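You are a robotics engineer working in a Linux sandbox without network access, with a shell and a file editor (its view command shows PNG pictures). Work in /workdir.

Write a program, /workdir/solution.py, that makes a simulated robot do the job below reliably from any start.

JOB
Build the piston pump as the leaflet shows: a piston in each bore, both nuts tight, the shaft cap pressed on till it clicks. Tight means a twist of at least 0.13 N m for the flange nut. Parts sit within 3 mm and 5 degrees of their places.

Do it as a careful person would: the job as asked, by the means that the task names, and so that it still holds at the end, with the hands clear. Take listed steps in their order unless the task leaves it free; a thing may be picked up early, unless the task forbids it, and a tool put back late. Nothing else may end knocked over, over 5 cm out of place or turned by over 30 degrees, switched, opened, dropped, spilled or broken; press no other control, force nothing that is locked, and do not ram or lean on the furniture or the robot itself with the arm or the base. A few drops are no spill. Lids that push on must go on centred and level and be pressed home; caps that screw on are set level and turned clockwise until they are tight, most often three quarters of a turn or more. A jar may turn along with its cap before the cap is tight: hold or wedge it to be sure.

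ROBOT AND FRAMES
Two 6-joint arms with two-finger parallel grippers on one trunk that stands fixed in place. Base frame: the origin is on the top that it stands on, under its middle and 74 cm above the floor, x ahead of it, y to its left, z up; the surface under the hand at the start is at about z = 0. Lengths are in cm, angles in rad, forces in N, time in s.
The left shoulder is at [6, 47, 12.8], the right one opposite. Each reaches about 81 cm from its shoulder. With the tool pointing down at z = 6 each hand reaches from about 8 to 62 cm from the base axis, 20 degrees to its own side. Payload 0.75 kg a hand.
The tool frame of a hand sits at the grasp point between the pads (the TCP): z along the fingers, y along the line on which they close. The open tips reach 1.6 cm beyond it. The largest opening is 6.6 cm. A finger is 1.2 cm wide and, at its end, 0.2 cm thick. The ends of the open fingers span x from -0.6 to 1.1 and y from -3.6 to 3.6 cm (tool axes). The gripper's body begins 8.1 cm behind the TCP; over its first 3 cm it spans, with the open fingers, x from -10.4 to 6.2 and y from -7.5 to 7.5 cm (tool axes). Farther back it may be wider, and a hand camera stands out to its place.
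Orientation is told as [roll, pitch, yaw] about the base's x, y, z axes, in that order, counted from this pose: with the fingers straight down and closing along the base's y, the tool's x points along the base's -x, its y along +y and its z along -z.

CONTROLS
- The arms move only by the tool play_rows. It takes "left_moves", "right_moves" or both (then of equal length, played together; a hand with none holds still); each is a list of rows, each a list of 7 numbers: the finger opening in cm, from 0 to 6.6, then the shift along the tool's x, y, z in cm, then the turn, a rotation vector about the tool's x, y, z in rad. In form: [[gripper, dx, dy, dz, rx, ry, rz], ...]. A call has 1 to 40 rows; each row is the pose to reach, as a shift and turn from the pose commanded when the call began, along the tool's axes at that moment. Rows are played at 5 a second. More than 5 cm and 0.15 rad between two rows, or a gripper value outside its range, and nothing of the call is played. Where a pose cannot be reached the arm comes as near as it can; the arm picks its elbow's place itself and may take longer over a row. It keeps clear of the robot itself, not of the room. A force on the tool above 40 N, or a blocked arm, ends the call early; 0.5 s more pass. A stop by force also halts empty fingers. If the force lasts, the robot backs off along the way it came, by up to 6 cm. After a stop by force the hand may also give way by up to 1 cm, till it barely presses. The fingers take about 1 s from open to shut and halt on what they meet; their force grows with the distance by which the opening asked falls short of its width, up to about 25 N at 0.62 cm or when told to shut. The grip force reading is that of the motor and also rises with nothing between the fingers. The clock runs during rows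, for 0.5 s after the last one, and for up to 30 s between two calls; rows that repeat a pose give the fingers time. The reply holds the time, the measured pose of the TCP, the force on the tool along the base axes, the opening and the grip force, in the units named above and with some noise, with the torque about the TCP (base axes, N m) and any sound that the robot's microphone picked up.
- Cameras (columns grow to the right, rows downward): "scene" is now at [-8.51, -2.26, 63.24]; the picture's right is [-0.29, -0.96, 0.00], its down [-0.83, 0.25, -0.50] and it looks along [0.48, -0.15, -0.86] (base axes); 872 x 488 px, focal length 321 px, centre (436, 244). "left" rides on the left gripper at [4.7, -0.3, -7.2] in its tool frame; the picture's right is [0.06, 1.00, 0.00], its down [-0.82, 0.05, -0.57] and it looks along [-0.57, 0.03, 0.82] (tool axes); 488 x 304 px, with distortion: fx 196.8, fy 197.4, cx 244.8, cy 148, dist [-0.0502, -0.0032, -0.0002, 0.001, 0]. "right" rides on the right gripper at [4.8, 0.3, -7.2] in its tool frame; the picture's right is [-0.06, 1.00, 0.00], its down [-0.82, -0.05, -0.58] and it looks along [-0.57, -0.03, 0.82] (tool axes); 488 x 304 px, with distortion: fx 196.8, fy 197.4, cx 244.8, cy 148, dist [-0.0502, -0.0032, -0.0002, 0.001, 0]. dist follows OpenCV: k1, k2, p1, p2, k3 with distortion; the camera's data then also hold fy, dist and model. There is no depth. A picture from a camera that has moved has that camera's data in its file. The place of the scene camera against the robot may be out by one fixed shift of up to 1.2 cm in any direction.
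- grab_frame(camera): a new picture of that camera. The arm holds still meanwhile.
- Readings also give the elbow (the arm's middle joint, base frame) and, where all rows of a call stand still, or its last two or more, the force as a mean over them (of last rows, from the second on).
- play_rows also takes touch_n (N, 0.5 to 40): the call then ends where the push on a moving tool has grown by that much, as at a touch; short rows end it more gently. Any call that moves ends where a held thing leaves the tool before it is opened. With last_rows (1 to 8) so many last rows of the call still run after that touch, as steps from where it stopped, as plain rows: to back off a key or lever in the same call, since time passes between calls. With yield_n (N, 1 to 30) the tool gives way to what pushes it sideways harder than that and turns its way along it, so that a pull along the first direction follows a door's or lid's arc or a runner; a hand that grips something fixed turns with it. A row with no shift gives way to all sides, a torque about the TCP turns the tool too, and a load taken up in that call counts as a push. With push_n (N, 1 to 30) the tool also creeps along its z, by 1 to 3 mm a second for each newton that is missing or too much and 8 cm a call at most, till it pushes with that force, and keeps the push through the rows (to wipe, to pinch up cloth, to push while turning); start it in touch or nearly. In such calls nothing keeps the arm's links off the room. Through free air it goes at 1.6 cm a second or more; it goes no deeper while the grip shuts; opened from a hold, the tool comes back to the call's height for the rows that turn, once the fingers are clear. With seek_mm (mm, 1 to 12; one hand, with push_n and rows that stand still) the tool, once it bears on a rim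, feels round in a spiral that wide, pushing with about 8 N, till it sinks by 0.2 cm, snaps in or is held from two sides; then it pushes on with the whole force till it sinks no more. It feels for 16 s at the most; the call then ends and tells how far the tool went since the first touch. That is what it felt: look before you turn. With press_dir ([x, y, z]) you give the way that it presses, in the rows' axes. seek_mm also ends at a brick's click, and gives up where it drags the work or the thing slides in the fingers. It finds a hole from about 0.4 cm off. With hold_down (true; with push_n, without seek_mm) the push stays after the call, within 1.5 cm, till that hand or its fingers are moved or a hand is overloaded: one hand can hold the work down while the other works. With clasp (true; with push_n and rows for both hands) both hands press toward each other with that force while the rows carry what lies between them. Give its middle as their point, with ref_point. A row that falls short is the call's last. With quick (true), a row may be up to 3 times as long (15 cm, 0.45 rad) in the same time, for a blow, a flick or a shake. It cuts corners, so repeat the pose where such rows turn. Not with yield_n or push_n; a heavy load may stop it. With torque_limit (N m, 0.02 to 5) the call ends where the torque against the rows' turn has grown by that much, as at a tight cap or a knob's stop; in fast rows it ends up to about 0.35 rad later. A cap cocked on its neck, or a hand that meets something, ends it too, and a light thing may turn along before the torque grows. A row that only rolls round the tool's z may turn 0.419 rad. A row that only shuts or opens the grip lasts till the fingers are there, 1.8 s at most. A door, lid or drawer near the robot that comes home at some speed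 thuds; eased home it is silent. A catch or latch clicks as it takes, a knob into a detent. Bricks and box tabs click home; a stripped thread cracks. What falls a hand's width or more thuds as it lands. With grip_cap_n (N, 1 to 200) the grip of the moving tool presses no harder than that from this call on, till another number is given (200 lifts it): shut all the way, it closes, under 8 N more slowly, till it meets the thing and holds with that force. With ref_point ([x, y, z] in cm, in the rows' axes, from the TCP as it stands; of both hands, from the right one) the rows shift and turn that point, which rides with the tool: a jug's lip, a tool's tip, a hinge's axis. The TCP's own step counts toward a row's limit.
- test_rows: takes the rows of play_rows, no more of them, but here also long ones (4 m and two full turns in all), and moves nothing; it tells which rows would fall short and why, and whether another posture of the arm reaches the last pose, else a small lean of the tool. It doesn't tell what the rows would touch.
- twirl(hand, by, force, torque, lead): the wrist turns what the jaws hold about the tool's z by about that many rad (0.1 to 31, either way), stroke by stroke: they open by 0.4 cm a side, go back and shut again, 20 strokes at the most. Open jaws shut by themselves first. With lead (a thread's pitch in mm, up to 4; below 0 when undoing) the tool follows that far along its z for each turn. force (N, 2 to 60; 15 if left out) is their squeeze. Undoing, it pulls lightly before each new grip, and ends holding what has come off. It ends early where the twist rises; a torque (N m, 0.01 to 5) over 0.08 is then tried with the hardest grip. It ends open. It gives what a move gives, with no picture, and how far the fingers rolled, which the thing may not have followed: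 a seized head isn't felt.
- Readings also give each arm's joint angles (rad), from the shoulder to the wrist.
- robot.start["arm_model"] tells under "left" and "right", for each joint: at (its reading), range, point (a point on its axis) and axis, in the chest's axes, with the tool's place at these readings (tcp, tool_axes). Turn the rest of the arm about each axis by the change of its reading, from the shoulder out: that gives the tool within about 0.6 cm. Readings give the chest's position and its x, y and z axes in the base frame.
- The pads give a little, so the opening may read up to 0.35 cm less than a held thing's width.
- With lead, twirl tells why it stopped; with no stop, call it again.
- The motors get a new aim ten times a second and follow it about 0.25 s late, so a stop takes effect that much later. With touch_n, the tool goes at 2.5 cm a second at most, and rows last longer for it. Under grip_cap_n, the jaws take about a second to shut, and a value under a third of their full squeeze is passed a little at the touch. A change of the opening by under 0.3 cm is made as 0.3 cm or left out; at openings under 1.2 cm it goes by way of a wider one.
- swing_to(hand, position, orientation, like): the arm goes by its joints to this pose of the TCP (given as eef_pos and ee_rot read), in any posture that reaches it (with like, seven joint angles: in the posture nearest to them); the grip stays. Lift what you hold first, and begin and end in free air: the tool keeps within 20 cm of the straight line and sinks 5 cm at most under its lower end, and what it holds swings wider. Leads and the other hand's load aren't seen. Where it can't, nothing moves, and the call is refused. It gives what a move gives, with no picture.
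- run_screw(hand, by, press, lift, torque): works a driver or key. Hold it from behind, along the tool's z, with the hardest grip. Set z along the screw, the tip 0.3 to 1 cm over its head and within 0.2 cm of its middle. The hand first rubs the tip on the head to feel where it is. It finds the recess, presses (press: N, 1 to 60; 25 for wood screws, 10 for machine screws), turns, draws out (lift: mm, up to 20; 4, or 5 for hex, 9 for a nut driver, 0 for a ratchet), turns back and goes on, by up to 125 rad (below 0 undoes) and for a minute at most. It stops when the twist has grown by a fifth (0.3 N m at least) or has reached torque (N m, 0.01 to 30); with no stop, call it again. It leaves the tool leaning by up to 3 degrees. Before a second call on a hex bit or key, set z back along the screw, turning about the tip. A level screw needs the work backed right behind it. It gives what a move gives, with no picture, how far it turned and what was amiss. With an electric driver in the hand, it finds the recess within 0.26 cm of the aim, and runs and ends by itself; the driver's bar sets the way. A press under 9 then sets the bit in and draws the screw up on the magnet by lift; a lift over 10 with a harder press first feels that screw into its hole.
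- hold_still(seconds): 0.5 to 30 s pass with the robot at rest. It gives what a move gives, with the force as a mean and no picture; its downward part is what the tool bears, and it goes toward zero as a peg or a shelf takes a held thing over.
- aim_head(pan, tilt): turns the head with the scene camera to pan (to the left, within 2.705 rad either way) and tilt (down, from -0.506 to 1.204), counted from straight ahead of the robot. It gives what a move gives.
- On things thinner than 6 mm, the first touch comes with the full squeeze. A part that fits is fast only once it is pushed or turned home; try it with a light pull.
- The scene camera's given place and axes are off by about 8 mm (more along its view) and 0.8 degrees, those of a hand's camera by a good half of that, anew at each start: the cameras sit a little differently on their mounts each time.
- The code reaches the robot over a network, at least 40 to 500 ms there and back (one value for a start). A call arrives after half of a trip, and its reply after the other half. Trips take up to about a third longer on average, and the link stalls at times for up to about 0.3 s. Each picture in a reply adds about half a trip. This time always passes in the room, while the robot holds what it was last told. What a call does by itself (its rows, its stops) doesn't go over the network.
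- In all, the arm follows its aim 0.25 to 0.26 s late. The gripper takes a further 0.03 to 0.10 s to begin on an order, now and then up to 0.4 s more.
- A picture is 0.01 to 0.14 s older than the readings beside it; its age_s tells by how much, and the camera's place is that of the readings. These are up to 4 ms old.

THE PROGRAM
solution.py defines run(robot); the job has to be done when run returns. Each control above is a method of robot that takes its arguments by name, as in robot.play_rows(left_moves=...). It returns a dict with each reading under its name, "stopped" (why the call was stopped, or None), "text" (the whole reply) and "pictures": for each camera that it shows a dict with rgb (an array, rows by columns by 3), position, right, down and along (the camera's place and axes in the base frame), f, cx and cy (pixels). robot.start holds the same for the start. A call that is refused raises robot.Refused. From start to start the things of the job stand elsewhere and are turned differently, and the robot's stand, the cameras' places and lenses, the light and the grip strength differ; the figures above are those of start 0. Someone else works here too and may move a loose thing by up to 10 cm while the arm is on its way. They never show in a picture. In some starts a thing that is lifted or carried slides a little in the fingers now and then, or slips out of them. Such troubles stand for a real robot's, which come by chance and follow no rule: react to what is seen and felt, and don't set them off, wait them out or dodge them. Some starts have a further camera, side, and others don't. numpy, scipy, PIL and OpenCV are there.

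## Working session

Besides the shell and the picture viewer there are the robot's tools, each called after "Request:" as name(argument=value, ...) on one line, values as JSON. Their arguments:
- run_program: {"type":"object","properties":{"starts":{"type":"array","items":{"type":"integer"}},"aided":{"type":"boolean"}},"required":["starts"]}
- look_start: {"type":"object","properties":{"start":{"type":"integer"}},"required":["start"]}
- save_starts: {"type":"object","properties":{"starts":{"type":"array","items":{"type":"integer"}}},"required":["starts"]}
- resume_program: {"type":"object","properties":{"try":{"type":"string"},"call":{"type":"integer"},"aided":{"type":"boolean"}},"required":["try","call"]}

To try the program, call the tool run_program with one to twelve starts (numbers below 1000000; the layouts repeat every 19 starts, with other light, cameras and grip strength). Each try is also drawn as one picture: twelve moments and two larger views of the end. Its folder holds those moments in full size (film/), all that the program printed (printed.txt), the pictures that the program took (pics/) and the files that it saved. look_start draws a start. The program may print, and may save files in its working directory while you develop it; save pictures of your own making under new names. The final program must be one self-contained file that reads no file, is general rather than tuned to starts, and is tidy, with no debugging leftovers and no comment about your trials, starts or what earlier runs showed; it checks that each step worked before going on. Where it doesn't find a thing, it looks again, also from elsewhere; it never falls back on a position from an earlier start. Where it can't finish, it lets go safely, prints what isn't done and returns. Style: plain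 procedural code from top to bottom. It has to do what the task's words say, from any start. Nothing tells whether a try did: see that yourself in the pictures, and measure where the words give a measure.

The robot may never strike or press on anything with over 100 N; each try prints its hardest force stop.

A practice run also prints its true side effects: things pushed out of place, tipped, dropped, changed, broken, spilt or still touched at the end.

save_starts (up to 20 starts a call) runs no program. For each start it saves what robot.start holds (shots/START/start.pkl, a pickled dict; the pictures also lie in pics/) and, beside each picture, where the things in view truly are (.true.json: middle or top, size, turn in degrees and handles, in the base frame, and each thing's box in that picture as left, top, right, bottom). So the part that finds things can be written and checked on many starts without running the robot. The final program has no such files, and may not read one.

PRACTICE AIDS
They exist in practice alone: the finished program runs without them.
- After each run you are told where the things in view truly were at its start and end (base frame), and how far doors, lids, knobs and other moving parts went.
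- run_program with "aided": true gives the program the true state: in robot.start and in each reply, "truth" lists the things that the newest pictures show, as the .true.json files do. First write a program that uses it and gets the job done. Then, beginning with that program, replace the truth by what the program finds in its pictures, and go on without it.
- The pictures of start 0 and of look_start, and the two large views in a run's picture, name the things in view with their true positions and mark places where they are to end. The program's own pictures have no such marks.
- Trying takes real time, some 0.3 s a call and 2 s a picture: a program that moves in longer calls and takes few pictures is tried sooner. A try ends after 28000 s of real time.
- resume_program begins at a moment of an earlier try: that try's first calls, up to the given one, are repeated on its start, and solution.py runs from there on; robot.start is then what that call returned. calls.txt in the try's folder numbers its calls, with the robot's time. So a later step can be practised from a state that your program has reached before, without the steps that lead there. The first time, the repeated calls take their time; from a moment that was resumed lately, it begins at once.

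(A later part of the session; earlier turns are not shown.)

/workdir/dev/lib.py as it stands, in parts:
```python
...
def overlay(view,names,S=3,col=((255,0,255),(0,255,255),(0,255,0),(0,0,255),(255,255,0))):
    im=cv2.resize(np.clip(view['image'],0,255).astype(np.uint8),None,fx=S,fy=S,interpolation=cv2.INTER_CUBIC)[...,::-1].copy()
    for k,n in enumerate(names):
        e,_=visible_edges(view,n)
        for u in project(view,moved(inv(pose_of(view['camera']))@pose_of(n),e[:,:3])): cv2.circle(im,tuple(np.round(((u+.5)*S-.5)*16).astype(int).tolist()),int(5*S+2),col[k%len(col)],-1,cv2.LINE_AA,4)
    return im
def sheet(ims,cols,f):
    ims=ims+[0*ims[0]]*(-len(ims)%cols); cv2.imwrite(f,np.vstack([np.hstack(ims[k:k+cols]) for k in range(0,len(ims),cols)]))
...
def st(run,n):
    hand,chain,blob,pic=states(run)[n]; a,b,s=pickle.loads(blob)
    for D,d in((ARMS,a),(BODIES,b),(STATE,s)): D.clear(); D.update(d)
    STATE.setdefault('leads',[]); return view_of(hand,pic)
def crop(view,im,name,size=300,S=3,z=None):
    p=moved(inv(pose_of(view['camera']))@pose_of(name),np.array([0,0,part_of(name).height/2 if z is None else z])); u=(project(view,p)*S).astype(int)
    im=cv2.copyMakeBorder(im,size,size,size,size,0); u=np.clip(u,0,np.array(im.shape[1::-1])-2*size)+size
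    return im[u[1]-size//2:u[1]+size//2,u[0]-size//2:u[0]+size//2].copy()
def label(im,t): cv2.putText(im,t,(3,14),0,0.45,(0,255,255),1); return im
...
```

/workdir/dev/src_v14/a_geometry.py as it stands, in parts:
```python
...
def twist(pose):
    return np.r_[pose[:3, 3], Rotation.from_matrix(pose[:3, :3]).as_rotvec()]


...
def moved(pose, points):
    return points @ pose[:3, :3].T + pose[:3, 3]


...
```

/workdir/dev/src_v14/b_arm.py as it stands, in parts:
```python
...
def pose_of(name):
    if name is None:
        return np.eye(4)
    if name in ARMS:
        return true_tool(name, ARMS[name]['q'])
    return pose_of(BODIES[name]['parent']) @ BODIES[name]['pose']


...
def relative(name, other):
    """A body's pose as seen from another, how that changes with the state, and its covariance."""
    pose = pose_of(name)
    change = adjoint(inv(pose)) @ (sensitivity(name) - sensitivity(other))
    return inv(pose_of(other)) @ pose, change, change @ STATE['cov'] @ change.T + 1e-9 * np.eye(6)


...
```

```bash
cd /workdir/dev && cat src/e_plan.py
```

```text
# ---------------------------------------------------------------- planning grips and ways

TIP = np.array([0.37, 0, 1.63])
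TILTS = (0, 0.15, 0.3, 0.45, 0.6)
FAR_TILTS = (*TILTS, 0.75, 0.9)
NEAR_TILTS = (0, 0.15, -0.15, 0.3, -0.3, 0.45, -0.45)
RIGHTING_TILTS = (-0.7, 0.85, -0.85, 1.0)
SPINS = np.arange(ROUND) * TURN / ROUND
SAFE_HEIGHT = 12.5


def hull_points(opening):
    """Points all over the gripper, in the tool's frame."""
    points = [grid(np.linspace(-3, 3, 5), np.linspace(-7.5, 7.5, 13), (-8.1, -11)),
              grid((-10.8, -8, -5.5), (-2.5, 0, 2.5), (-10.2, -12.5, -15)), grid((6.6, 4), (-1.5, 1.5), (-7.2, -10)),
              grid((-3, 3), (-3, 3), (-14, -17, -20, -23))]
    for back in (0, 0.5, 1, 1.7, 2.5, 3.3, 4.2, 5.2, 6.2, 7.4, 8.6):
        across = np.linspace(max(-0.122 - 0.366 * back, -2.5), 0.875 + 0.197 * back, 3 + int(back / 2))
        for side in (1, -1):
            points.append(grid(across, side * (opening / 2 + np.array([0.1 * back, 0.21 + 0.44 * back])), (TIP[2] - back,)))
    return np.vstack(points)


def held_points(hand):
    name = ARMS[hand]['held']
    return moved(BODIES[name]['pose'], edges_of(name, np.array([99, 0, 0]))[::3, :3])


def obstacles(without=()):
    """The solids of all things that stand in the room, with the table and the robot's own column and feet."""
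    names = [name for name in BODIES if name not in without and BODIES[name]['parent'] not in HANDS]
    fixed = solid([(0, 0, 1, 0)]) + rod(5.5, 0, 3) + rod(3.5, 0, 70, -1)
    for arm in ARMS.values():
        fixed += rod(10.5, 0, 5, *arm['shoulder'][:2]) + rod(7.5, 0, 17, *arm['shoulder'][:2])
    return np.concatenate([pieces_of(fixed, 'solid'), solids_of(names, np.eye(4))])


def clearance(points, solids):
    middle = points.mean(0)
    near = (solids[..., :3] @ middle - solids[..., 3]).max(1) < norm(points - middle, axis=1).max() + 4
    solids = solids[near].astype(np.float32)
    gaps = points.astype(np.float32) @ solids[..., :3].reshape(-1, 3).T - solids[..., 3].ravel()
    return gaps.reshape(len(points), -1, FACES).max(2).min(initial=4)


def arm_clearance(hand, q):
    """How far the forearm stays from the leaflet, the only thing that is tall enough to be in its way."""
    if 'leaflet' not in BODIES:
        return 4
    points = links(hand, q)[1]
    return clearance(np.linspace(points[2], points[3], 8), solids_of(['leaflet'], np.eye(4)) + (0, 0, 0, 3))


def is_lying(pose):
    return lean_of(pose) > 1


def grip_on(name, source, spin, tilt):
    """The tool's pose in the frame of the part that it grips. The fingertips stay off the table."""
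    pinch, depth = part_of(name).pinch, part_of(name).depth
    if is_lying(source):
        depth = 0.4
    elif source[2, 3] < 1 or not BODIES[name]['parent']:
        depth = min(depth, pinch - 0.08)
    if kind_of(name) == 'nut':
        spin, pinch = spin + TURN / 12, pinch + 0.3 * abs(tilt) * (not is_lying(source))
    return tool_pose((0, 0, pinch), spin, tilt) @ frame((0, 0, depth) - TIP)


def crowding(hand, tool):
    """By how many cm the hand is nearer to its own shoulder than the robot allows. Its wide side needs more room, and
    low down so do fingers that point outward."""
    outward = np.array([*polar(1, bearing_from(hand, tool[:3, 3])), 0])
    wide, pointing, low = abs(outward @ tool[:3, 1]), outward @ tool[:3, 2], np.clip((9 - tool[2, 3]) / 5, 0, 1)
    needed = 12.8 + 3.7 * wide + low * (1.5 + 1.6 * wide + max(22 * pointing, 5.5 * pointing))
    return max(0, needed - range_from(hand, tool[:3, 3]))


def awkwardness(hand, tool, rise, points, solids, slant=0.1):
    """The cost of working at a pose and straight above it: infinite if it is out of reach, if something is in the way or
    if the jaws slant too much. A pose at which something has just gone wrong costs more."""
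    postures = [motor_angles(hand, raised(tool, height)) for height in (0, rise)]
    if not all(in_range(q, 0.06) for q in postures) or abs(tool[2, 1]) > slant:
        return np.inf
    gap = min(clearance(moved(raised(tool, height), points), solids) for height in (0, rise / 2, rise))
    cramped = clearance(moved(tool, points[points[:, 2] < -2]), solids)
    if gap < -0.05 or min(arm_clearance(hand, q) for q in postures) < 0.5:
        return np.inf
    failures = sum(norm(twist(inv(tool) @ other) * (0.1, 0.1, 0.1, 1, 1, 1)) < 0.4 for other in STATE['shunned'])
    return (4 * max(0, 0.5 - gap) + 2 * max(0, 1.5 - cramped) + 3 * max(0, 1.0 - postures[1][2]) + 6 * crowding(hand, tool)
            + 0.15 * postures[0][5] ** 2 + 0.3 * abs(postures[0][3]) + 1.5 * failures)


def strain(name, hand, tool):
    """By how many cm a heavy part is too far out for the shoulder to raise it with ease."""
    return max(0, range_from(hand, moved(tool, np.array([0, 0, -11]))) - 52) * (name in ('barrel', 'housing'))


def easiest(choices, rise, opening, without, slant=0.1):
    """Of several lists of tool poses, the one that is easiest for one of the hands, with that hand."""
    solids, points = obstacles(without), hull_points(opening)
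    costs = [(max(awkwardness(hand, tool, rise, points, solids, slant) + 8 * abs(tool[2, 1]) for tool in tools)
              + 4 * lean_of(tools[0] @ POINTING_DOWN) + 0.5 * (hand != STATE['busy']), hand, tools)
             for hand in HANDS for tools in choices]
    cost, hand, tools = min(costs, key=lambda choice: choice[0])
    if cost == np.inf:
        raise Mishap(without[0])
    return hand, tools


def plan_move(name, source, seat):
    """The best way to take a part from a pose to a seat: the cost, the hand, the grip and the part's turn on the seat."""
    part, goal, rise = part_of(name), raised(seat_pose(seat), seat.release), headroom(name, seat) - seat.release + 2.6
    solids, points = obstacles([name]), hull_points(part.opening)
    lift = max(4, part.height - part.pinch + 3.3)
    turns = np.subtract.outer(np.arange(ROUND), np.arange(ROUND)) % (ROUND // part.symmetry)
    # A nut is best held by its flats, and the housing so that its ears do not hide the base from the camera.
    likings = {'nut': np.where(np.arange(ROUND) % 7, 2.5, 0), 'housing': 0.8 * np.abs(np.cos(SPINS))}
    liking = likings.get(None if is_lying(source) else kind_of(name), 0 * SPINS)
    best = np.inf, None, None, None
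    near = min(range_from(hand, source[:3, 3]) for hand in HANDS) < 18
    for tilt in RIGHTING_TILTS if is_lying(source) else NEAR_TILTS if near else TILTS if seat.carrier else FAR_TILTS:
        # Tilted backward, the camera looks down along a slim part and can no longer tell where its foot is.
        tilting = abs(tilt) * (2 if tilt > 0 or is_lying(source) else 12 if kind_of(name) in SLIM else 3)
        for hand in HANDS if best[0] > tilting else ():
            grips = [grip_on(name, source, spin, tilt) for spin in SPINS]
            taking = liking + [awkwardness(hand, source @ grip, lift, points, solids) + 0.4 * strain(name, hand, source @ grip)
                               for grip in grips]
            if min(taking) < best[0]:
                putting = [awkwardness(hand, goal @ grip, rise, points, solids) + 0.3 * strain(name, hand, goal @ grip) ** 2
                           if strain(name, hand, goal @ grip) < 3.5 else np.inf for grip in grips]
                costs = np.where((turns == 0) | (kind_of(name) == 'nut'), np.add.outer(taking, putting), np.inf) + tilting
                take, put = np.unravel_index(costs.argmin(), costs.shape)
                if costs[take, put] < best[0]:
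                    best = costs[take, put], hand, grips[take], upright(yaw=SPINS[put] - SPINS[take])
    return best


def within_reach(hand, tool):
    """Joint angles for a pose; where it is too far or too high, with the fingers tilted away from the shoulder."""
    across = np.array([*polar(1, bearing_from(hand, tool[:3, 3]) - TURN / 4), 0])
    for tilt in np.arange(0, 1.2, 0.05):
        q = motor_angles(hand, frame(tool[:3, 3], across * tilt) @ frame(-tool[:3, 3]) @ tool)
        if in_range(q, 0.08):
            break
    return np.clip(q, LOWEST + 0.08, HIGHEST - 0.08)


def through(postures):
    legs = [np.linspace(a, b, 2 + int(np.abs(b - a).max() / 0.04))[1:] for a, b in zip(postures, postures[1:])]
    return np.vstack([postures[0], *legs])


def way_to(hand, tool):
    """The lowest way to a pose that is clear of everything. A long way also passes over all that may have been moved."""
    arm = ARMS[hand]
    points, solids = hull_points(max(arm['opening'], arm['width'])), obstacles()
    if arm['held']:
        points = np.vstack([points, held_points(hand)])
    ends = pose_of(hand), tool
    lowest = 0 if norm((ends[0] - tool)[:2, 3]) < 5 else SAFE_HEIGHT + moved(tool, np.zeros(3))[2] - moved(tool, points)[:, 2].min()
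    ways = []
    for height in [lowest] + [height for height in (12, 16, 20, 25, 31, 38, 45) if height > lowest]:
        for pull in (0, 0.35):
            vias = []
            for end in ends:
                inward = (arm['shoulder'] - end[:3, 3]) * (1, 1, 0) * pull * (range_from(hand, end[:3, 3]) > 34)
                high = raised(end, max(0, height - end[2, 3]))
                vias.append([within_reach(hand, high), within_reach(hand, frame(inward) @ high)])
            path = through([arm['q'], *vias[0], *vias[1][::-1], within_reach(hand, tool)])
            tools = [true_tool(hand, q) for q in path]
            away = [min(norm(pose[:3, 3] - end[:3, 3]) for end in ends) for pose in tools]
            spare = min(min(clearance(moved(pose, points), solids), arm_clearance(hand, q)) - min(2.0, 0.3 * distance)
                        for pose, q, distance in zip(tools, path, away))
            if spare > 0:
                return path
            ways.append((spare, path))
    return max(ways, key=lambda way: way[0])[1]


def travel(hand, tool):
    """Goes from one pose in free air to another, after the other arm has made room."""
    arm, other = ARMS[hand], HANDS[hand == 'left']
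    if STATE['busy'] == other:
        park(other)
    STATE['busy'] = hand
    for _ in range(3):
        get_in_step(hand)
        path = way_to(hand, tool)
        follow(hand, timed(hand, path, 3.0))
        short = norm((true_tool(hand, path[-1]) - pose_of(hand))[:3, 3])
        if short < 1.8:
            return
        arm['in step'] = False
        slide(hand, raised(pose_of(hand), 2))
    if short > 5:
        raise Stuck(f'the {hand} arm is blocked')


def heave(hand):
    """Raises a part that is too heavy for the shoulder so far out: the elbow lifts it and the wrist draws it in first."""
    arm = ARMS[hand]
    for _ in range(24):
        q = arm['command'].copy()
        q[[1, 2, 4]] = arm['q'][1] - 0.09, max(0.35, 1.75 - 1.6 * arm['q'][1]), min(q[4] + 0.22, 2.08)
        send(hand, np.linspace(arm['command'], q, 5)[1:])
        if arm['q'][1] < 0.55:
            break
    arm['in step'] = False


def park(hand):
    travel(hand, tool_pose(ARMS[hand]['shoulder'] * (1, 1, 0) + (26, 0, 36), 0))
    STATE['busy'] = None


# ---------------------------------------------------------------- fine moves
# Small moves stick and jerk. A dive from above, with shoulder, elbow and wrist all sliding, misses its aim by much the
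# same amount each time, so the miss is learned and trimmed away. After a dive the arm creeps on downward, smoothly.

def miss(hand, goal, point):
    """How far a point that rides with the tool is from where the goal would have it."""
    return moved(goal, point) - moved(pose_of(hand), point)


def lift_angles(hand, q, point):
    """The change of the joints that lifts a point of the tool straight up by 1 cm."""
    tool, points, axes = links(hand, q)
    motion = np.cross(axes, moved(tool, point) - points)
    change = np.array([0, -0.6, -1, 0, 0, 0])
    change[[0, 4]] = np.linalg.solve(motion[[0, 4], :2].T, -(change @ motion)[:2])
    return change / (change @ motion)[2]


def use_trim(hand, *place):
    """Goes on with the trim that was learned at this place."""
    arm = ARMS[hand]
    arm['trim'] = arm['trims'].setdefault(place, {'angles': np.zeros(6), 'dives': 0})
    arm['trim']['dives'] = min(arm['trim']['dives'], 2)


def dive(hand, goal, point, height=2.2, learn=True):
    """Comes down onto a pose from this height above it."""
    get_in_step(hand)
    arm, end = ARMS[hand], motor_angles(hand, goal)
    trim, lift = arm['trim'], lift_angles(hand, end, point)
    way = np.where(np.abs(lift) > 0.001, np.sign(lift), 0).astype(int)
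    up, down = leads(hand, end)[[1 + way, 1 - way], np.arange(6)] + trim['angles']
    top = end + height * lift
    rising = timed(hand, straight(hand, pose_of(hand), true_tool(hand, top)), 1.3)
    falling = np.linspace(top, end, 2 + int(max(1, height / 0.8)))
    send(hand, [*(rising + up), top + up, *(falling + down)])
    if learn and arm['in step']:
        trim['dives'] += 1
        trim['angles'] = np.clip(trim['angles'] + (end - arm['q']) / min(trim['dives'], 3), -0.03, 0.03)


def line_up(hand, goal, point, tolerance, height=2.2):
    """Dives onto a pose again and again until a point of the tool is where it should be."""
    for attempt in range(7):
        dive(hand, goal, point, height)
        if norm(miss(hand, goal, point) * (1, 1, 0.5)) < tolerance * (1 + attempt / 5):
            return True
    return False


def lower(hand, goal, speed=0.6):
    """Goes on straight down to a pose."""
    return follow(hand, timed(hand, straight(hand, pose_of(hand), goal), speed), ARMS[hand]['trim']['angles'])


def push_down(hand, goal, point, overshoot):
    """Goes down to a pose in steps and makes up for the arm's lag. The soft arm pushes with some 9 N for each cm that
    it is asked to go beyond what stops it, so the overshoot limits the force. Gives the height that is left."""
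    aside, lag, stalls, height, clicks = np.zeros(3), 0, 0, -miss(hand, goal, point)[2], STATE['clicks']
    for _ in range(30):
        wanted = max(0, height - 0.8)
        depth = min(overshoot, height - wanted + lag)
        reply = lower(hand, frame(aside) @ raised(goal, height - depth), 0.4)
        off = miss(hand, goal, point)
        gained, height = height + off[2], -off[2]
        stalls = stalls + 1 if gained < 0.05 else 0
        if height < 0.03 or stalls and depth == overshoot or stalls > 2 and height < 0.3:
            break
        if reply['stopped'] or STATE['clicks'] > clicks:
            break
        aside = np.clip(aside + 0.6 * off * (gained > 0.1), -0.3, 0.3) * (1, 1, 0)
        lag = np.clip(lag + 0.6 * (height - wanted) + 0.2 * (wanted == 0), 0, overshoot)
    return height


def sway(hand, goal, point):
    """Swings the arm to either side while the wrist draws a point in or out to its aim, so that a ring which bears
    lightly on a rim can find its way in."""
    arm, rows = ARMS[hand], np.arange(1, 23)
    swing = 0.16 / range_from(hand, goal[:3, 3]) + LEAD[1, 0]
    bend = -miss(hand, goal, point)[:2] @ polar(1, bearing_from(hand, goal[:3, 3])) / 21.6
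    lead = (arm['command'] - arm['q'])[4]
    bend += np.sign(bend) * max(0, LEAD[1, 4] - np.sign(bend) * lead) * (abs(bend) > 0.002)
    commands = np.tile(arm['command'], (len(rows), 1))
    commands[:, 0] += swing * np.interp(rows, (0, 5, 15, 22), (0, 1, -1, 0.4))
    commands[:, 4] += bend * np.minimum(1, rows / 5)
    send(hand, commands)


def wait(seconds):
    return note(STATE['robot'].hold_still(seconds=seconds))
```

```bash
cd /workdir/dev && cat tr.sh; cat lib.py | head -120; ./tr.sh 074_start97 400 490 all | cut -c1-200
```

```text
#!/bin/bash
# tr.sh run first last [nofit]: trace lines between call numbers
python3 - "$@" <<'P'
import sys,re
run,a,b=sys.argv[1],int(sys.argv[2]),int(sys.argv[3]); n=0
for l in open('/workdir/runs/%s/trace.txt'%run):
    m=re.match(r'\s*(look|dive|lower|travel|grip|pushed|S|STOPPED) (\d+)',l)
    if m: n=int(m[2])
    if a<=n<=b and not(len(sys.argv)>4 and re.match(r'\s*fit (%s)'%('.' if sys.argv[4]=='all' else sys.argv[4]),l)): print(re.sub(r' +',' ',l.rstrip())[:150])
P
import glob,pickle,types,sys,time,json
exec(compile(''.join(open(f).read() for f in sorted(glob.glob('/workdir/dev/src/*.py'))),'src','exec'))
np.set_printoptions(precision=3,suppress=True,linewidth=220)
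def overlay(view,names,S=3,col=((255,0,255),(0,255,255),(0,255,0),(0,0,255),(255,255,0))):
    im=cv2.resize(np.clip(view['image'],0,255).astype(np.uint8),None,fx=S,fy=S,interpolation=cv2.INTER_CUBIC)[...,::-1].copy()
    for k,n in enumerate(names):
        e,_=visible_edges(view,n)
        for u in project(view,moved(inv(pose_of(view['camera']))@pose_of(n),e[:,:3])): cv2.circle(im,tuple(np.round(((u+.5)*S-.5)*16).astype(int).tolist()),int(5*S+2),col[k%len(col)],-1,cv2.LINE_AA,4)
    return im
def sheet(ims,cols,f):
    ims=ims+[0*ims[0]]*(-len(ims)%cols); cv2.imwrite(f,np.vstack([np.hstack(ims[k:k+cols]) for k in range(0,len(ims),cols)]))
def reset(start):
    ARMS.clear(); BODIES.clear(); STATE.clear(); begin(types.SimpleNamespace(start=start))
_S={}
def states(run):
    if run not in _S: _S.clear(); _S[run]=pickle.load(open('/workdir/runs/%s/states.pkl'%run,'rb'))
    return _S[run]
def st(run,n):
    hand,chain,blob,pic=states(run)[n]; a,b,s=pickle.loads(blob)
    for D,d in((ARMS,a),(BODIES,b),(STATE,s)): D.clear(); D.update(d)
    STATE.setdefault('leads',[]); return view_of(hand,pic)
def crop(view,im,name,size=300,S=3,z=None):
    p=moved(inv(pose_of(view['camera']))@pose_of(name),np.array([0,0,part_of(name).height/2 if z is None else z])); u=(project(view,p)*S).astype(int)
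    im=cv2.copyMakeBorder(im,size,size,size,size,0); u=np.clip(u,0,np.array(im.shape[1::-1])-2*size)+size
    return im[u[1]-size//2:u[1]+size//2,u[0]-size//2:u[0]+size//2].copy()
def label(im,t): cv2.putText(im,t,(3,14),0,0.45,(0,255,255),1); return im
def sup_overlay(view,name,pose,S=6,edges=None):
    e=visible_edges(view,name)[0] if edges is None else edges
    px,nm,_=linearised(view,e,pose); off,cl=nearest_edges(view,px,nm,1.5); w=cl*np.exp(-(off/0.9)**2)
    im=cv2.resize(np.clip(view['image']*1.25,0,255).astype(np.uint8),None,fx=S,fy=S,interpolation=cv2.INTER_CUBIC)[...,::-1].copy()
    for u,x in zip(px,w): cv2.circle(im,tuple(np.round(((u+.5)*S-.5)*16).astype(int).tolist()),30,(255*(1-x),255*x,255*(1-x)),-1,cv2.LINE_AA,4)
    return im
def ckload(run,tag):
    a,b,s=pickle.loads(pickle.load(open('/workdir/runs/%s/ck.pkl'%run,'rb'))[tag][1])
    for D,d in((ARMS,a),(BODIES,b),(STATE,s)): D.clear(); D.update(d)
 look 400 right
 hold True [-1.59 0. -7.96 -0.21 0.08 -2.39]
 dive 401 [ 0.1 -0.4 -0.4] rot [-0. 2. -1.] n 1 trim [ 0. 1. -3. 1. 3. 1.]
 look 402 right
 hold True [-1.52 -0.01 -7.97 -0.2 0.07 -2.39]
 dive 403 [ 0.2 0.3 -0.2] rot [ 1. -2. 3.] n 2 trim [ 0. -0. -1. 0. 2. -0.]
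 dive 404 [-0.5 0.1 0.2] rot [ 1. -3. 1.] n 2 trim [ 0. -0. -1. 0. 2. -0.]
 lower 405 [23.69 0.48 16.68] lag [-0.2 0.2 -0.6] [0.1, 2.4, 1.6]
 lower 406 [23.72 0.48 15.88] lag [-0.2 0. -0.1] [0.2, 2.4, 0.6]
 lower 407 [23.72 0.55 15.03] lag [ 0.2 0.3 -0.4] [0.9, 1.5, 1.7]
 lower 408 [23.73 0.53 14.36] lag [0.2 0.4 1.3] [0.9, 5.3, 2.0]
 lower 409 [23.75 0.52 13.8 ] lag [0.4 0.3 0.6] [0.2, 2.4, 1.4]
 pushed 409 left -0.02 [ 0.2 -0.1 -0.2]
 look 410 right
 hold True [-1.65 0.06 -7.97 -0.22 0.09 -2.39]
 grip 411 2.8 -> width 2.81 force 0.1
 slide 412 [23.74 0.42 20.07]
 rests shaft [-0. 0. 0.1 -0. 0. 0. ]
PRESS ['shaft']
 travel 413 right [23.87 0.82 21.73] miss [-0.05 0.18 -0.06] t 786.6
 look 414 right
 onseat shaft True [-0.07 0.02 -0.03 -0. 0. -0.12]
 dive 415 [ 0.1 -1.5 1.6] rot [-4. -1. -1.] n 1 trim [ 4. 3. -0. -3. 1. 5.]
 look 416 right
 dive 417 [ 0.6 -0. -0.3] rot [ 0. -1. 1.] n 2 trim [ 4. 2. 1. -3. 1. 4.]
 lower 418 [23.8 0.92 18.3 ] lag [0.3 0.5 0.7] [3.6, 9.6, 3.6]
 lower 419 [23.8 0.92 18.31] lag [0.5 0.8 3.2] [2.1, 7.9, 3.0]
 lower 420 [23.84 0.94 18.31] lag [1.1 0.6 5.7] [3.7, 7.2, 10.4]
 lower 421 [23.87 0.94 18.32] lag [1.2 0.3 8.2] [0.9, 2.8, 17.1]
 pushed 421 left 0.08 [1.1 0. 0.8]
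 slide 422 [23.79 0.85 21.8 ]
 look 423 right
 onseat shaft True [-0.12 0.01 -0.04 -0. 0.01 -0.05]
 pressed 0.08054352191831882
== checkpoint s10 call 423 t 800.8 cpu 44
STEP 11 thrust plate
TAKE thrust plate left tilt 0.15 [37.38 10.44 2.4 ]
 travel 424 right [ 32. -47. 36.] miss [ 0.02 -0.17 0.03] t 807.3
 travel 425 left [37.52 10.32 14.17] miss [ 0.08 -0.12 0.11] t 811.6
 look 426 left
 dive 427 [ 0.1 -0.7 -1. ] rot [ 0. -1. -3.] n 3 trim [ 0. 1. 3. -0. -4. 0.]
 look 428 left
 dive 429 [-0.2 -0.5 -0.5] rot [-3. -2. 5.] n 4 trim [ 1. -0. 4. 0. -5. -1.]
 grip 430 0 -> width 5.72 force 32.5
 slide 431 [37.37 10.41 7.48]
 look 432 left
 hold True [-0.35 0.01 -1.33 -0.09 0.13 -1.04]
PUT thrust plate barrel [ 0. 0. 5.85 -0. -0. -2.24]
 travel 433 left [23.75 0.21 20.77] miss [ 0.1 -0.12 0.08] t 827.9
 look 434 left
 hold True [-0.35 0.01 -1.33 -0.08 0.13 -1.04]
 dive 435 [-0.3 0.5 -0.2] rot [-1. 0. -2.] n 1 trim [-1. -1. 1. -1. -2. 0.]
 look 436 left
 hold True [-0.35 0.01 -1.33 -0.08 0.14 -1.04]
 dive 437 [-0.1 -1. 0.1] rot [4. 0. 2.] n 2 trim [-0. 1. -1. -0. 1. 0.]
 dive 438 [ 0.3 -1.1 -0.1] rot [ 0. -2. 3.] n 3 trim [ 0. 0. -0. 1. 0. -1.]
 dive 439 [ 0.1 0.1 -0.5] rot [-1. -0. -1.] n 4 trim [ 0. -0. -0. 1. 0. -1.]
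 dive 440 [ 2.2 -0.1 7. ] rot [17. 6. 3.] n 4 trim [ 0. -0. -0. 1. 0. -1.]
 look 444 left
 hold True [-0.34 0. -1.31 -0.06 0.11 -1.04]
 slide 445 [23.21 0.67 18.81]
 look 446 left
 hold True [-0.33 0. -1.32 -0.05 0.11 -1.04]
 dive 447 [-0.2 -0.9 -0.3] rot [5. 3. 4.] n 5 trim [ 1. 1. -3. 0. 3. -1.]
 dive 448 [-0.6 -0.8 -0.2] rot [-0. -0. -1.] n 6 trim [ 2. 2. -5. 0. 4. -0.]
 dive 449 [-0.7 -0.4 0.4] rot [-1. -1. 1.] n 7 trim [ 2. 2. -5. 1. 3. -0.]
 dive 450 [2.1 1.1 7. ] rot [19. 8. 2.] n 7 trim [ 2. 2. -5. 1. 3. -0.]
 look 454 left
 hold True [-0.34 0. -1.29 -0.04 0.08 -1.04]
 slide 455 [23.35 0.7 19.02]
 look 456 left
 hold True [-0.34 0. -1.29 -0.03 0.08 -1.04]
 dive 457 [0.3 0.4 0.2] rot [ 1. -0. -0.] n 8 trim [ 1. 2. -4. 1. 3. -1.]
 dive 458 [1.7 1.2 6.6] rot [10. 8. -1.] n 8 trim [ 1. 2. -4. 1. 3. -1.]
 look 462 left
 hold True [-0.33 0. -1.27 -0.01 0.04 -1.04]
 slide 463 [23.43 0.59 18.9 ]
 look 464 left
 hold True [-0.33 0. -1.26 -0.01 0.05 -1.04]
 dive 465 [0.2 0.1 0.6] rot [-2. 0. 1.] n 9 trim [ 1. 1. -2. 1. 1. -1.]
 dive 466 [1.6 0.3 6.7] rot [15. 9. 1.] n 9 trim [ 1. 1. -2. 1. 1. -1.]
 look 470 left
 hold True [-0.32 0.01 -1.25 0.01 0.02 -1.04]
 slide 471 [23.49 0.61 18.84]
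 look 472 left
 hold True [-0.32 0.01 -1.26 0.01 0.02 -1.05]
 dive 473 [0.3 2.2 0.9] rot [ 2. -1. -2.] n 10 trim [-0. 1. -1. 1. 0. -2.]
 dive 474 [0.1 0.9 0.7] rot [-0. 2. -4.] n 11 trim [-1. 1. 0. 1. -1. -1.]
 dive 475 [-0.7 1. 0.8] rot [ 0. 2. -0.] n 12 trim [-1. 2. -1. -0. -0. -1.]
 dive 476 [0.4 0.3 0.7] rot [-0. 2. -2.] n 13 trim [-1. 1. 1. -1. -1. -1.]
 dive 477 [ 0.9 -0.3 8. ] rot [17. 7. 2.] n 13 trim [-1. 1. 1. -1. -1. -1.]
 lower 479 [23.38 0.36 17.12] lag [-1.5 -0.3 6.7] [-0.8, 5.1, 9.1]
 lower 480 [23.44 0.26 17.1 ] lag [-1.3 -0.3 9. ] [-2.4, 6.5, 9.9]
 pushed 480 left 5.28 [-0.4 -0.1 52.8]
 look 481 left
 hold False [-0.32 0.01 -1.26 0.01 0.02 -1.05]
 slide 482 [23.42 0.27 18.76]
 look 483 left
 hold False [-0.32 0.01 -1.26 0.01 0.02 -1.05]
!! MISHAP thrust plate ['carry', 'put', 'insert'] [23.23 0.47 17.51]
== checkpoint mishap483 call 483 t 957.8 cpu 48
 travel 484 left [29. 18. 5.73] miss [ 0.02 -0.03 0.04] t 964.1
 lower 485 [29.06 18. 4.92] lag [ 0.4 0.5 -0.7] [0.9, -1.0, 1.6]
 lower 486 [28.89 17.91 4.11] lag [ 0.2 -1.2 -1.1] [0.6, -2.0, 1.6]
 lower 487 [29.17 17.94 3.6 ] lag [1.8 0.4 1.8] [0.5, -2.5, 5.5]
 lower 488 [28.98 17.94 2.92] lag [ 1.6 -0.5 0.2] [2.2, -0.6, 2.9]
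 lower 489 [29.04 18.03 2.2 ] lag [ 1.6 0.2 -0.1] [1.7, -1.0, 2.5]
 lower 490 [29.05 17.99 1.72] lag [2. 0.3 2.2] [1.8, -0.3, 15.1]
 pushed 490 left -0.01 [ 0.5 0.3 -0.1]
```

```bash
cd /workdir/dev && ./tr.sh 074_start97 432 447 | cut -c1-200; ls /workdir/runs/074_start97 | head -20; cat > /tmp/v97.py <<'E'
exec(open('/workdir/dev/lib.py').read())
ims=[]
for n in (434,436,444,446):
    v=st('074_start97',n)
    print(n,'shaft',twist(relative('shaft','barrel')[0]), 'barrel',twist(relative('barrel','base')[0]), 'tip',moved(pose_of('shaft'),np.array([0,0,10.8])))
    im=overlay(v,['shaft','thrust plate','barrel'],S=5)
    ims.append(label(crop(v,im,'shaft',700,5,z=8.5),str(n)))
sheet(ims,2,'/tmp/v97.png')
E
python3 /tmp/v97.py
```

```text
 look 432 left
 fit thrust plate 0.82/1.00 [-0.02 -0.01 0.02 -0.01 0. 0. ]
 fit thrust plate 0.83/1.00 [-0.02 -0.01 0.02 -0.01 -0. 0. ]
 fit thrust plate 0.82/1.00 [-0.02 -0.01 0.02 -0.01 0. 0. ]
 hold True [-0.35 0.01 -1.33 -0.09 0.13 -1.04]
PUT thrust plate barrel [ 0. 0. 5.85 -0. -0. -2.24]
 travel 433 left [23.75 0.21 20.77] miss [ 0.1 -0.12 0.08] t 827.9
 look 434 left
 fit base 0.70/0.20 [-0.01 -0.01 -0.04 0. 0. 0. ]
 fit retainer 0.71/0.18 [-0.04 -0.05 0.01 0.01 -0. -0.02]
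 fit barrel 0.60/0.06 [0. 0.02 0.01 0. 0. 0. ]
 fit shaft 0.75/0.15 [-0.02 0.01 0. -0.03 -0.06 -0.03]
 fit thrust plate 0.75/1.00 [-0. 0. -0. 0. 0. -0.]
 fit thrust plate 0.75/1.00 [ 0. -0. -0. 0.01 0. -0. ]
 fit thrust plate 0.74/1.00 [-0. -0. -0. 0.01 0. -0.01]
 hold True [-0.35 0.01 -1.33 -0.08 0.13 -1.04]
 dive 435 [-0.3 0.5 -0.2] rot [-1. 0. -2.] n 1 trim [-1. -1. 1. -1. -2. 0.]
 look 436 left
 fit base 0.70/0.21 [ 0.04 0.01 -0. 0. -0. 0. ]
 fit retainer 0.76/0.15 [-0.01 -0.01 0. 0.01 -0. -0. ]
 fit barrel 0.48/0.11 [ 0.01 0.01 0.01 0. 0. -0. ]
 fit thrust plate 0.73/1.00 [ 0. -0. 0. 0. 0.01 -0. ]
 fit thrust plate 0.74/1.00 [ 0. -0.01 0.01 0. 0.01 -0. ]
 fit thrust plate 0.77/1.00 [ 0.01 -0.01 0.01 0.01 0.01 -0.02]
 hold True [-0.35 0.01 -1.33 -0.08 0.14 -1.04]
 dive 437 [-0.1 -1. 0.1] rot [4. 0. 2.] n 2 trim [-0. 1. -1. -0. 1. 0.]
 dive 438 [ 0.3 -1.1 -0.1] rot [ 0. -2. 3.] n 3 trim [ 0. 0. -0. 1. 0. -1.]
 dive 439 [ 0.1 0.1 -0.5] rot [-1. -0. -1.] n 4 trim [ 0. -0. -0. 1. 0. -1.]
 dive 440 [ 2.2 -0.1 7. ] rot [17. 6. 3.] n 4 trim [ 0. -0. -0. 1. 0. -1.]
 look 444 left
 fit thrust plate 0.73/1.00 [ 0.01 0.01 0.02 0.03 -0.01 -0. ]
 fit thrust plate 0.74/1.00 [ 0. 0. 0.02 0.03 -0.01 -0. ]
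 fit thrust plate 0.78/1.00 [ 0.01 0. 0.02 0.04 -0. -0.01]
 hold True [-0.34 0. -1.31 -0.06 0.11 -1.04]
 slide 445 [23.21 0.67 18.81]
 look 446 left
 fit base 0.70/0.21 [-0.01 0.01 0.01 0. 0. -0. ]
 fit retainer 0.75/0.16 [-0.02 0.03 0.01 0.01 0. -0. ]
 fit barrel 0.56/0.12 [ 0.05 -0.06 -0.01 -0. 0. -0. ]
 fit thrust plate 0.76/1.00 [ 0. 0. -0.01 0.01 0. -0. ]
 fit thrust plate 0.76/1.00 [ 0. 0. -0.01 0.01 0. -0. ]
 fit thrust plate 0.78/1.00 [ 0.01 0. -0.01 0.01 0. -0.01]
 hold True [-0.33 0. -1.32 -0.05 0.11 -1.04]
 dive 447 [-0.2 -0.9 -0.3] rot [5. 3. 4.] n 5 trim [ 1. 1. -3. 0. 3. -1.]
calls.txt
ck.pkl
film
film.png
log.pkl
o006.jpg
o008.jpg
o010.jpg
o012.jpg
o014.jpg
o016.jpg
o019.jpg
o021.jpg
o023.jpg
o025.jpg
o027.jpg
o029.jpg
o032.jpg
o034.jpg
o037.jpg
434 shaft [0. 0. 1. 0. 0. 0.] barrel [ 0.005  0.002  4.591 -0.     0.004  1.788] tip [23.686  0.341 16.399]
436 shaft [-0.02   0.009  1.    -0.031 -0.057 -0.015] barrel [-0.021 -0.     4.589 -0.     0.004  1.774] tip [22.988  0.566 16.377]
444 shaft [-0.02   0.009  1.    -0.03  -0.057 -0.015] barrel [-0.024  0.002  4.589 -0.     0.004  1.774] tip [22.991  0.566 16.377]
446 shaft [-0.02   0.009  1.    -0.03  -0.057 -0.015] barrel [-0.024  0.002  4.589 -0.     0.004  1.774] tip [22.991  0.566 16.377]
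```

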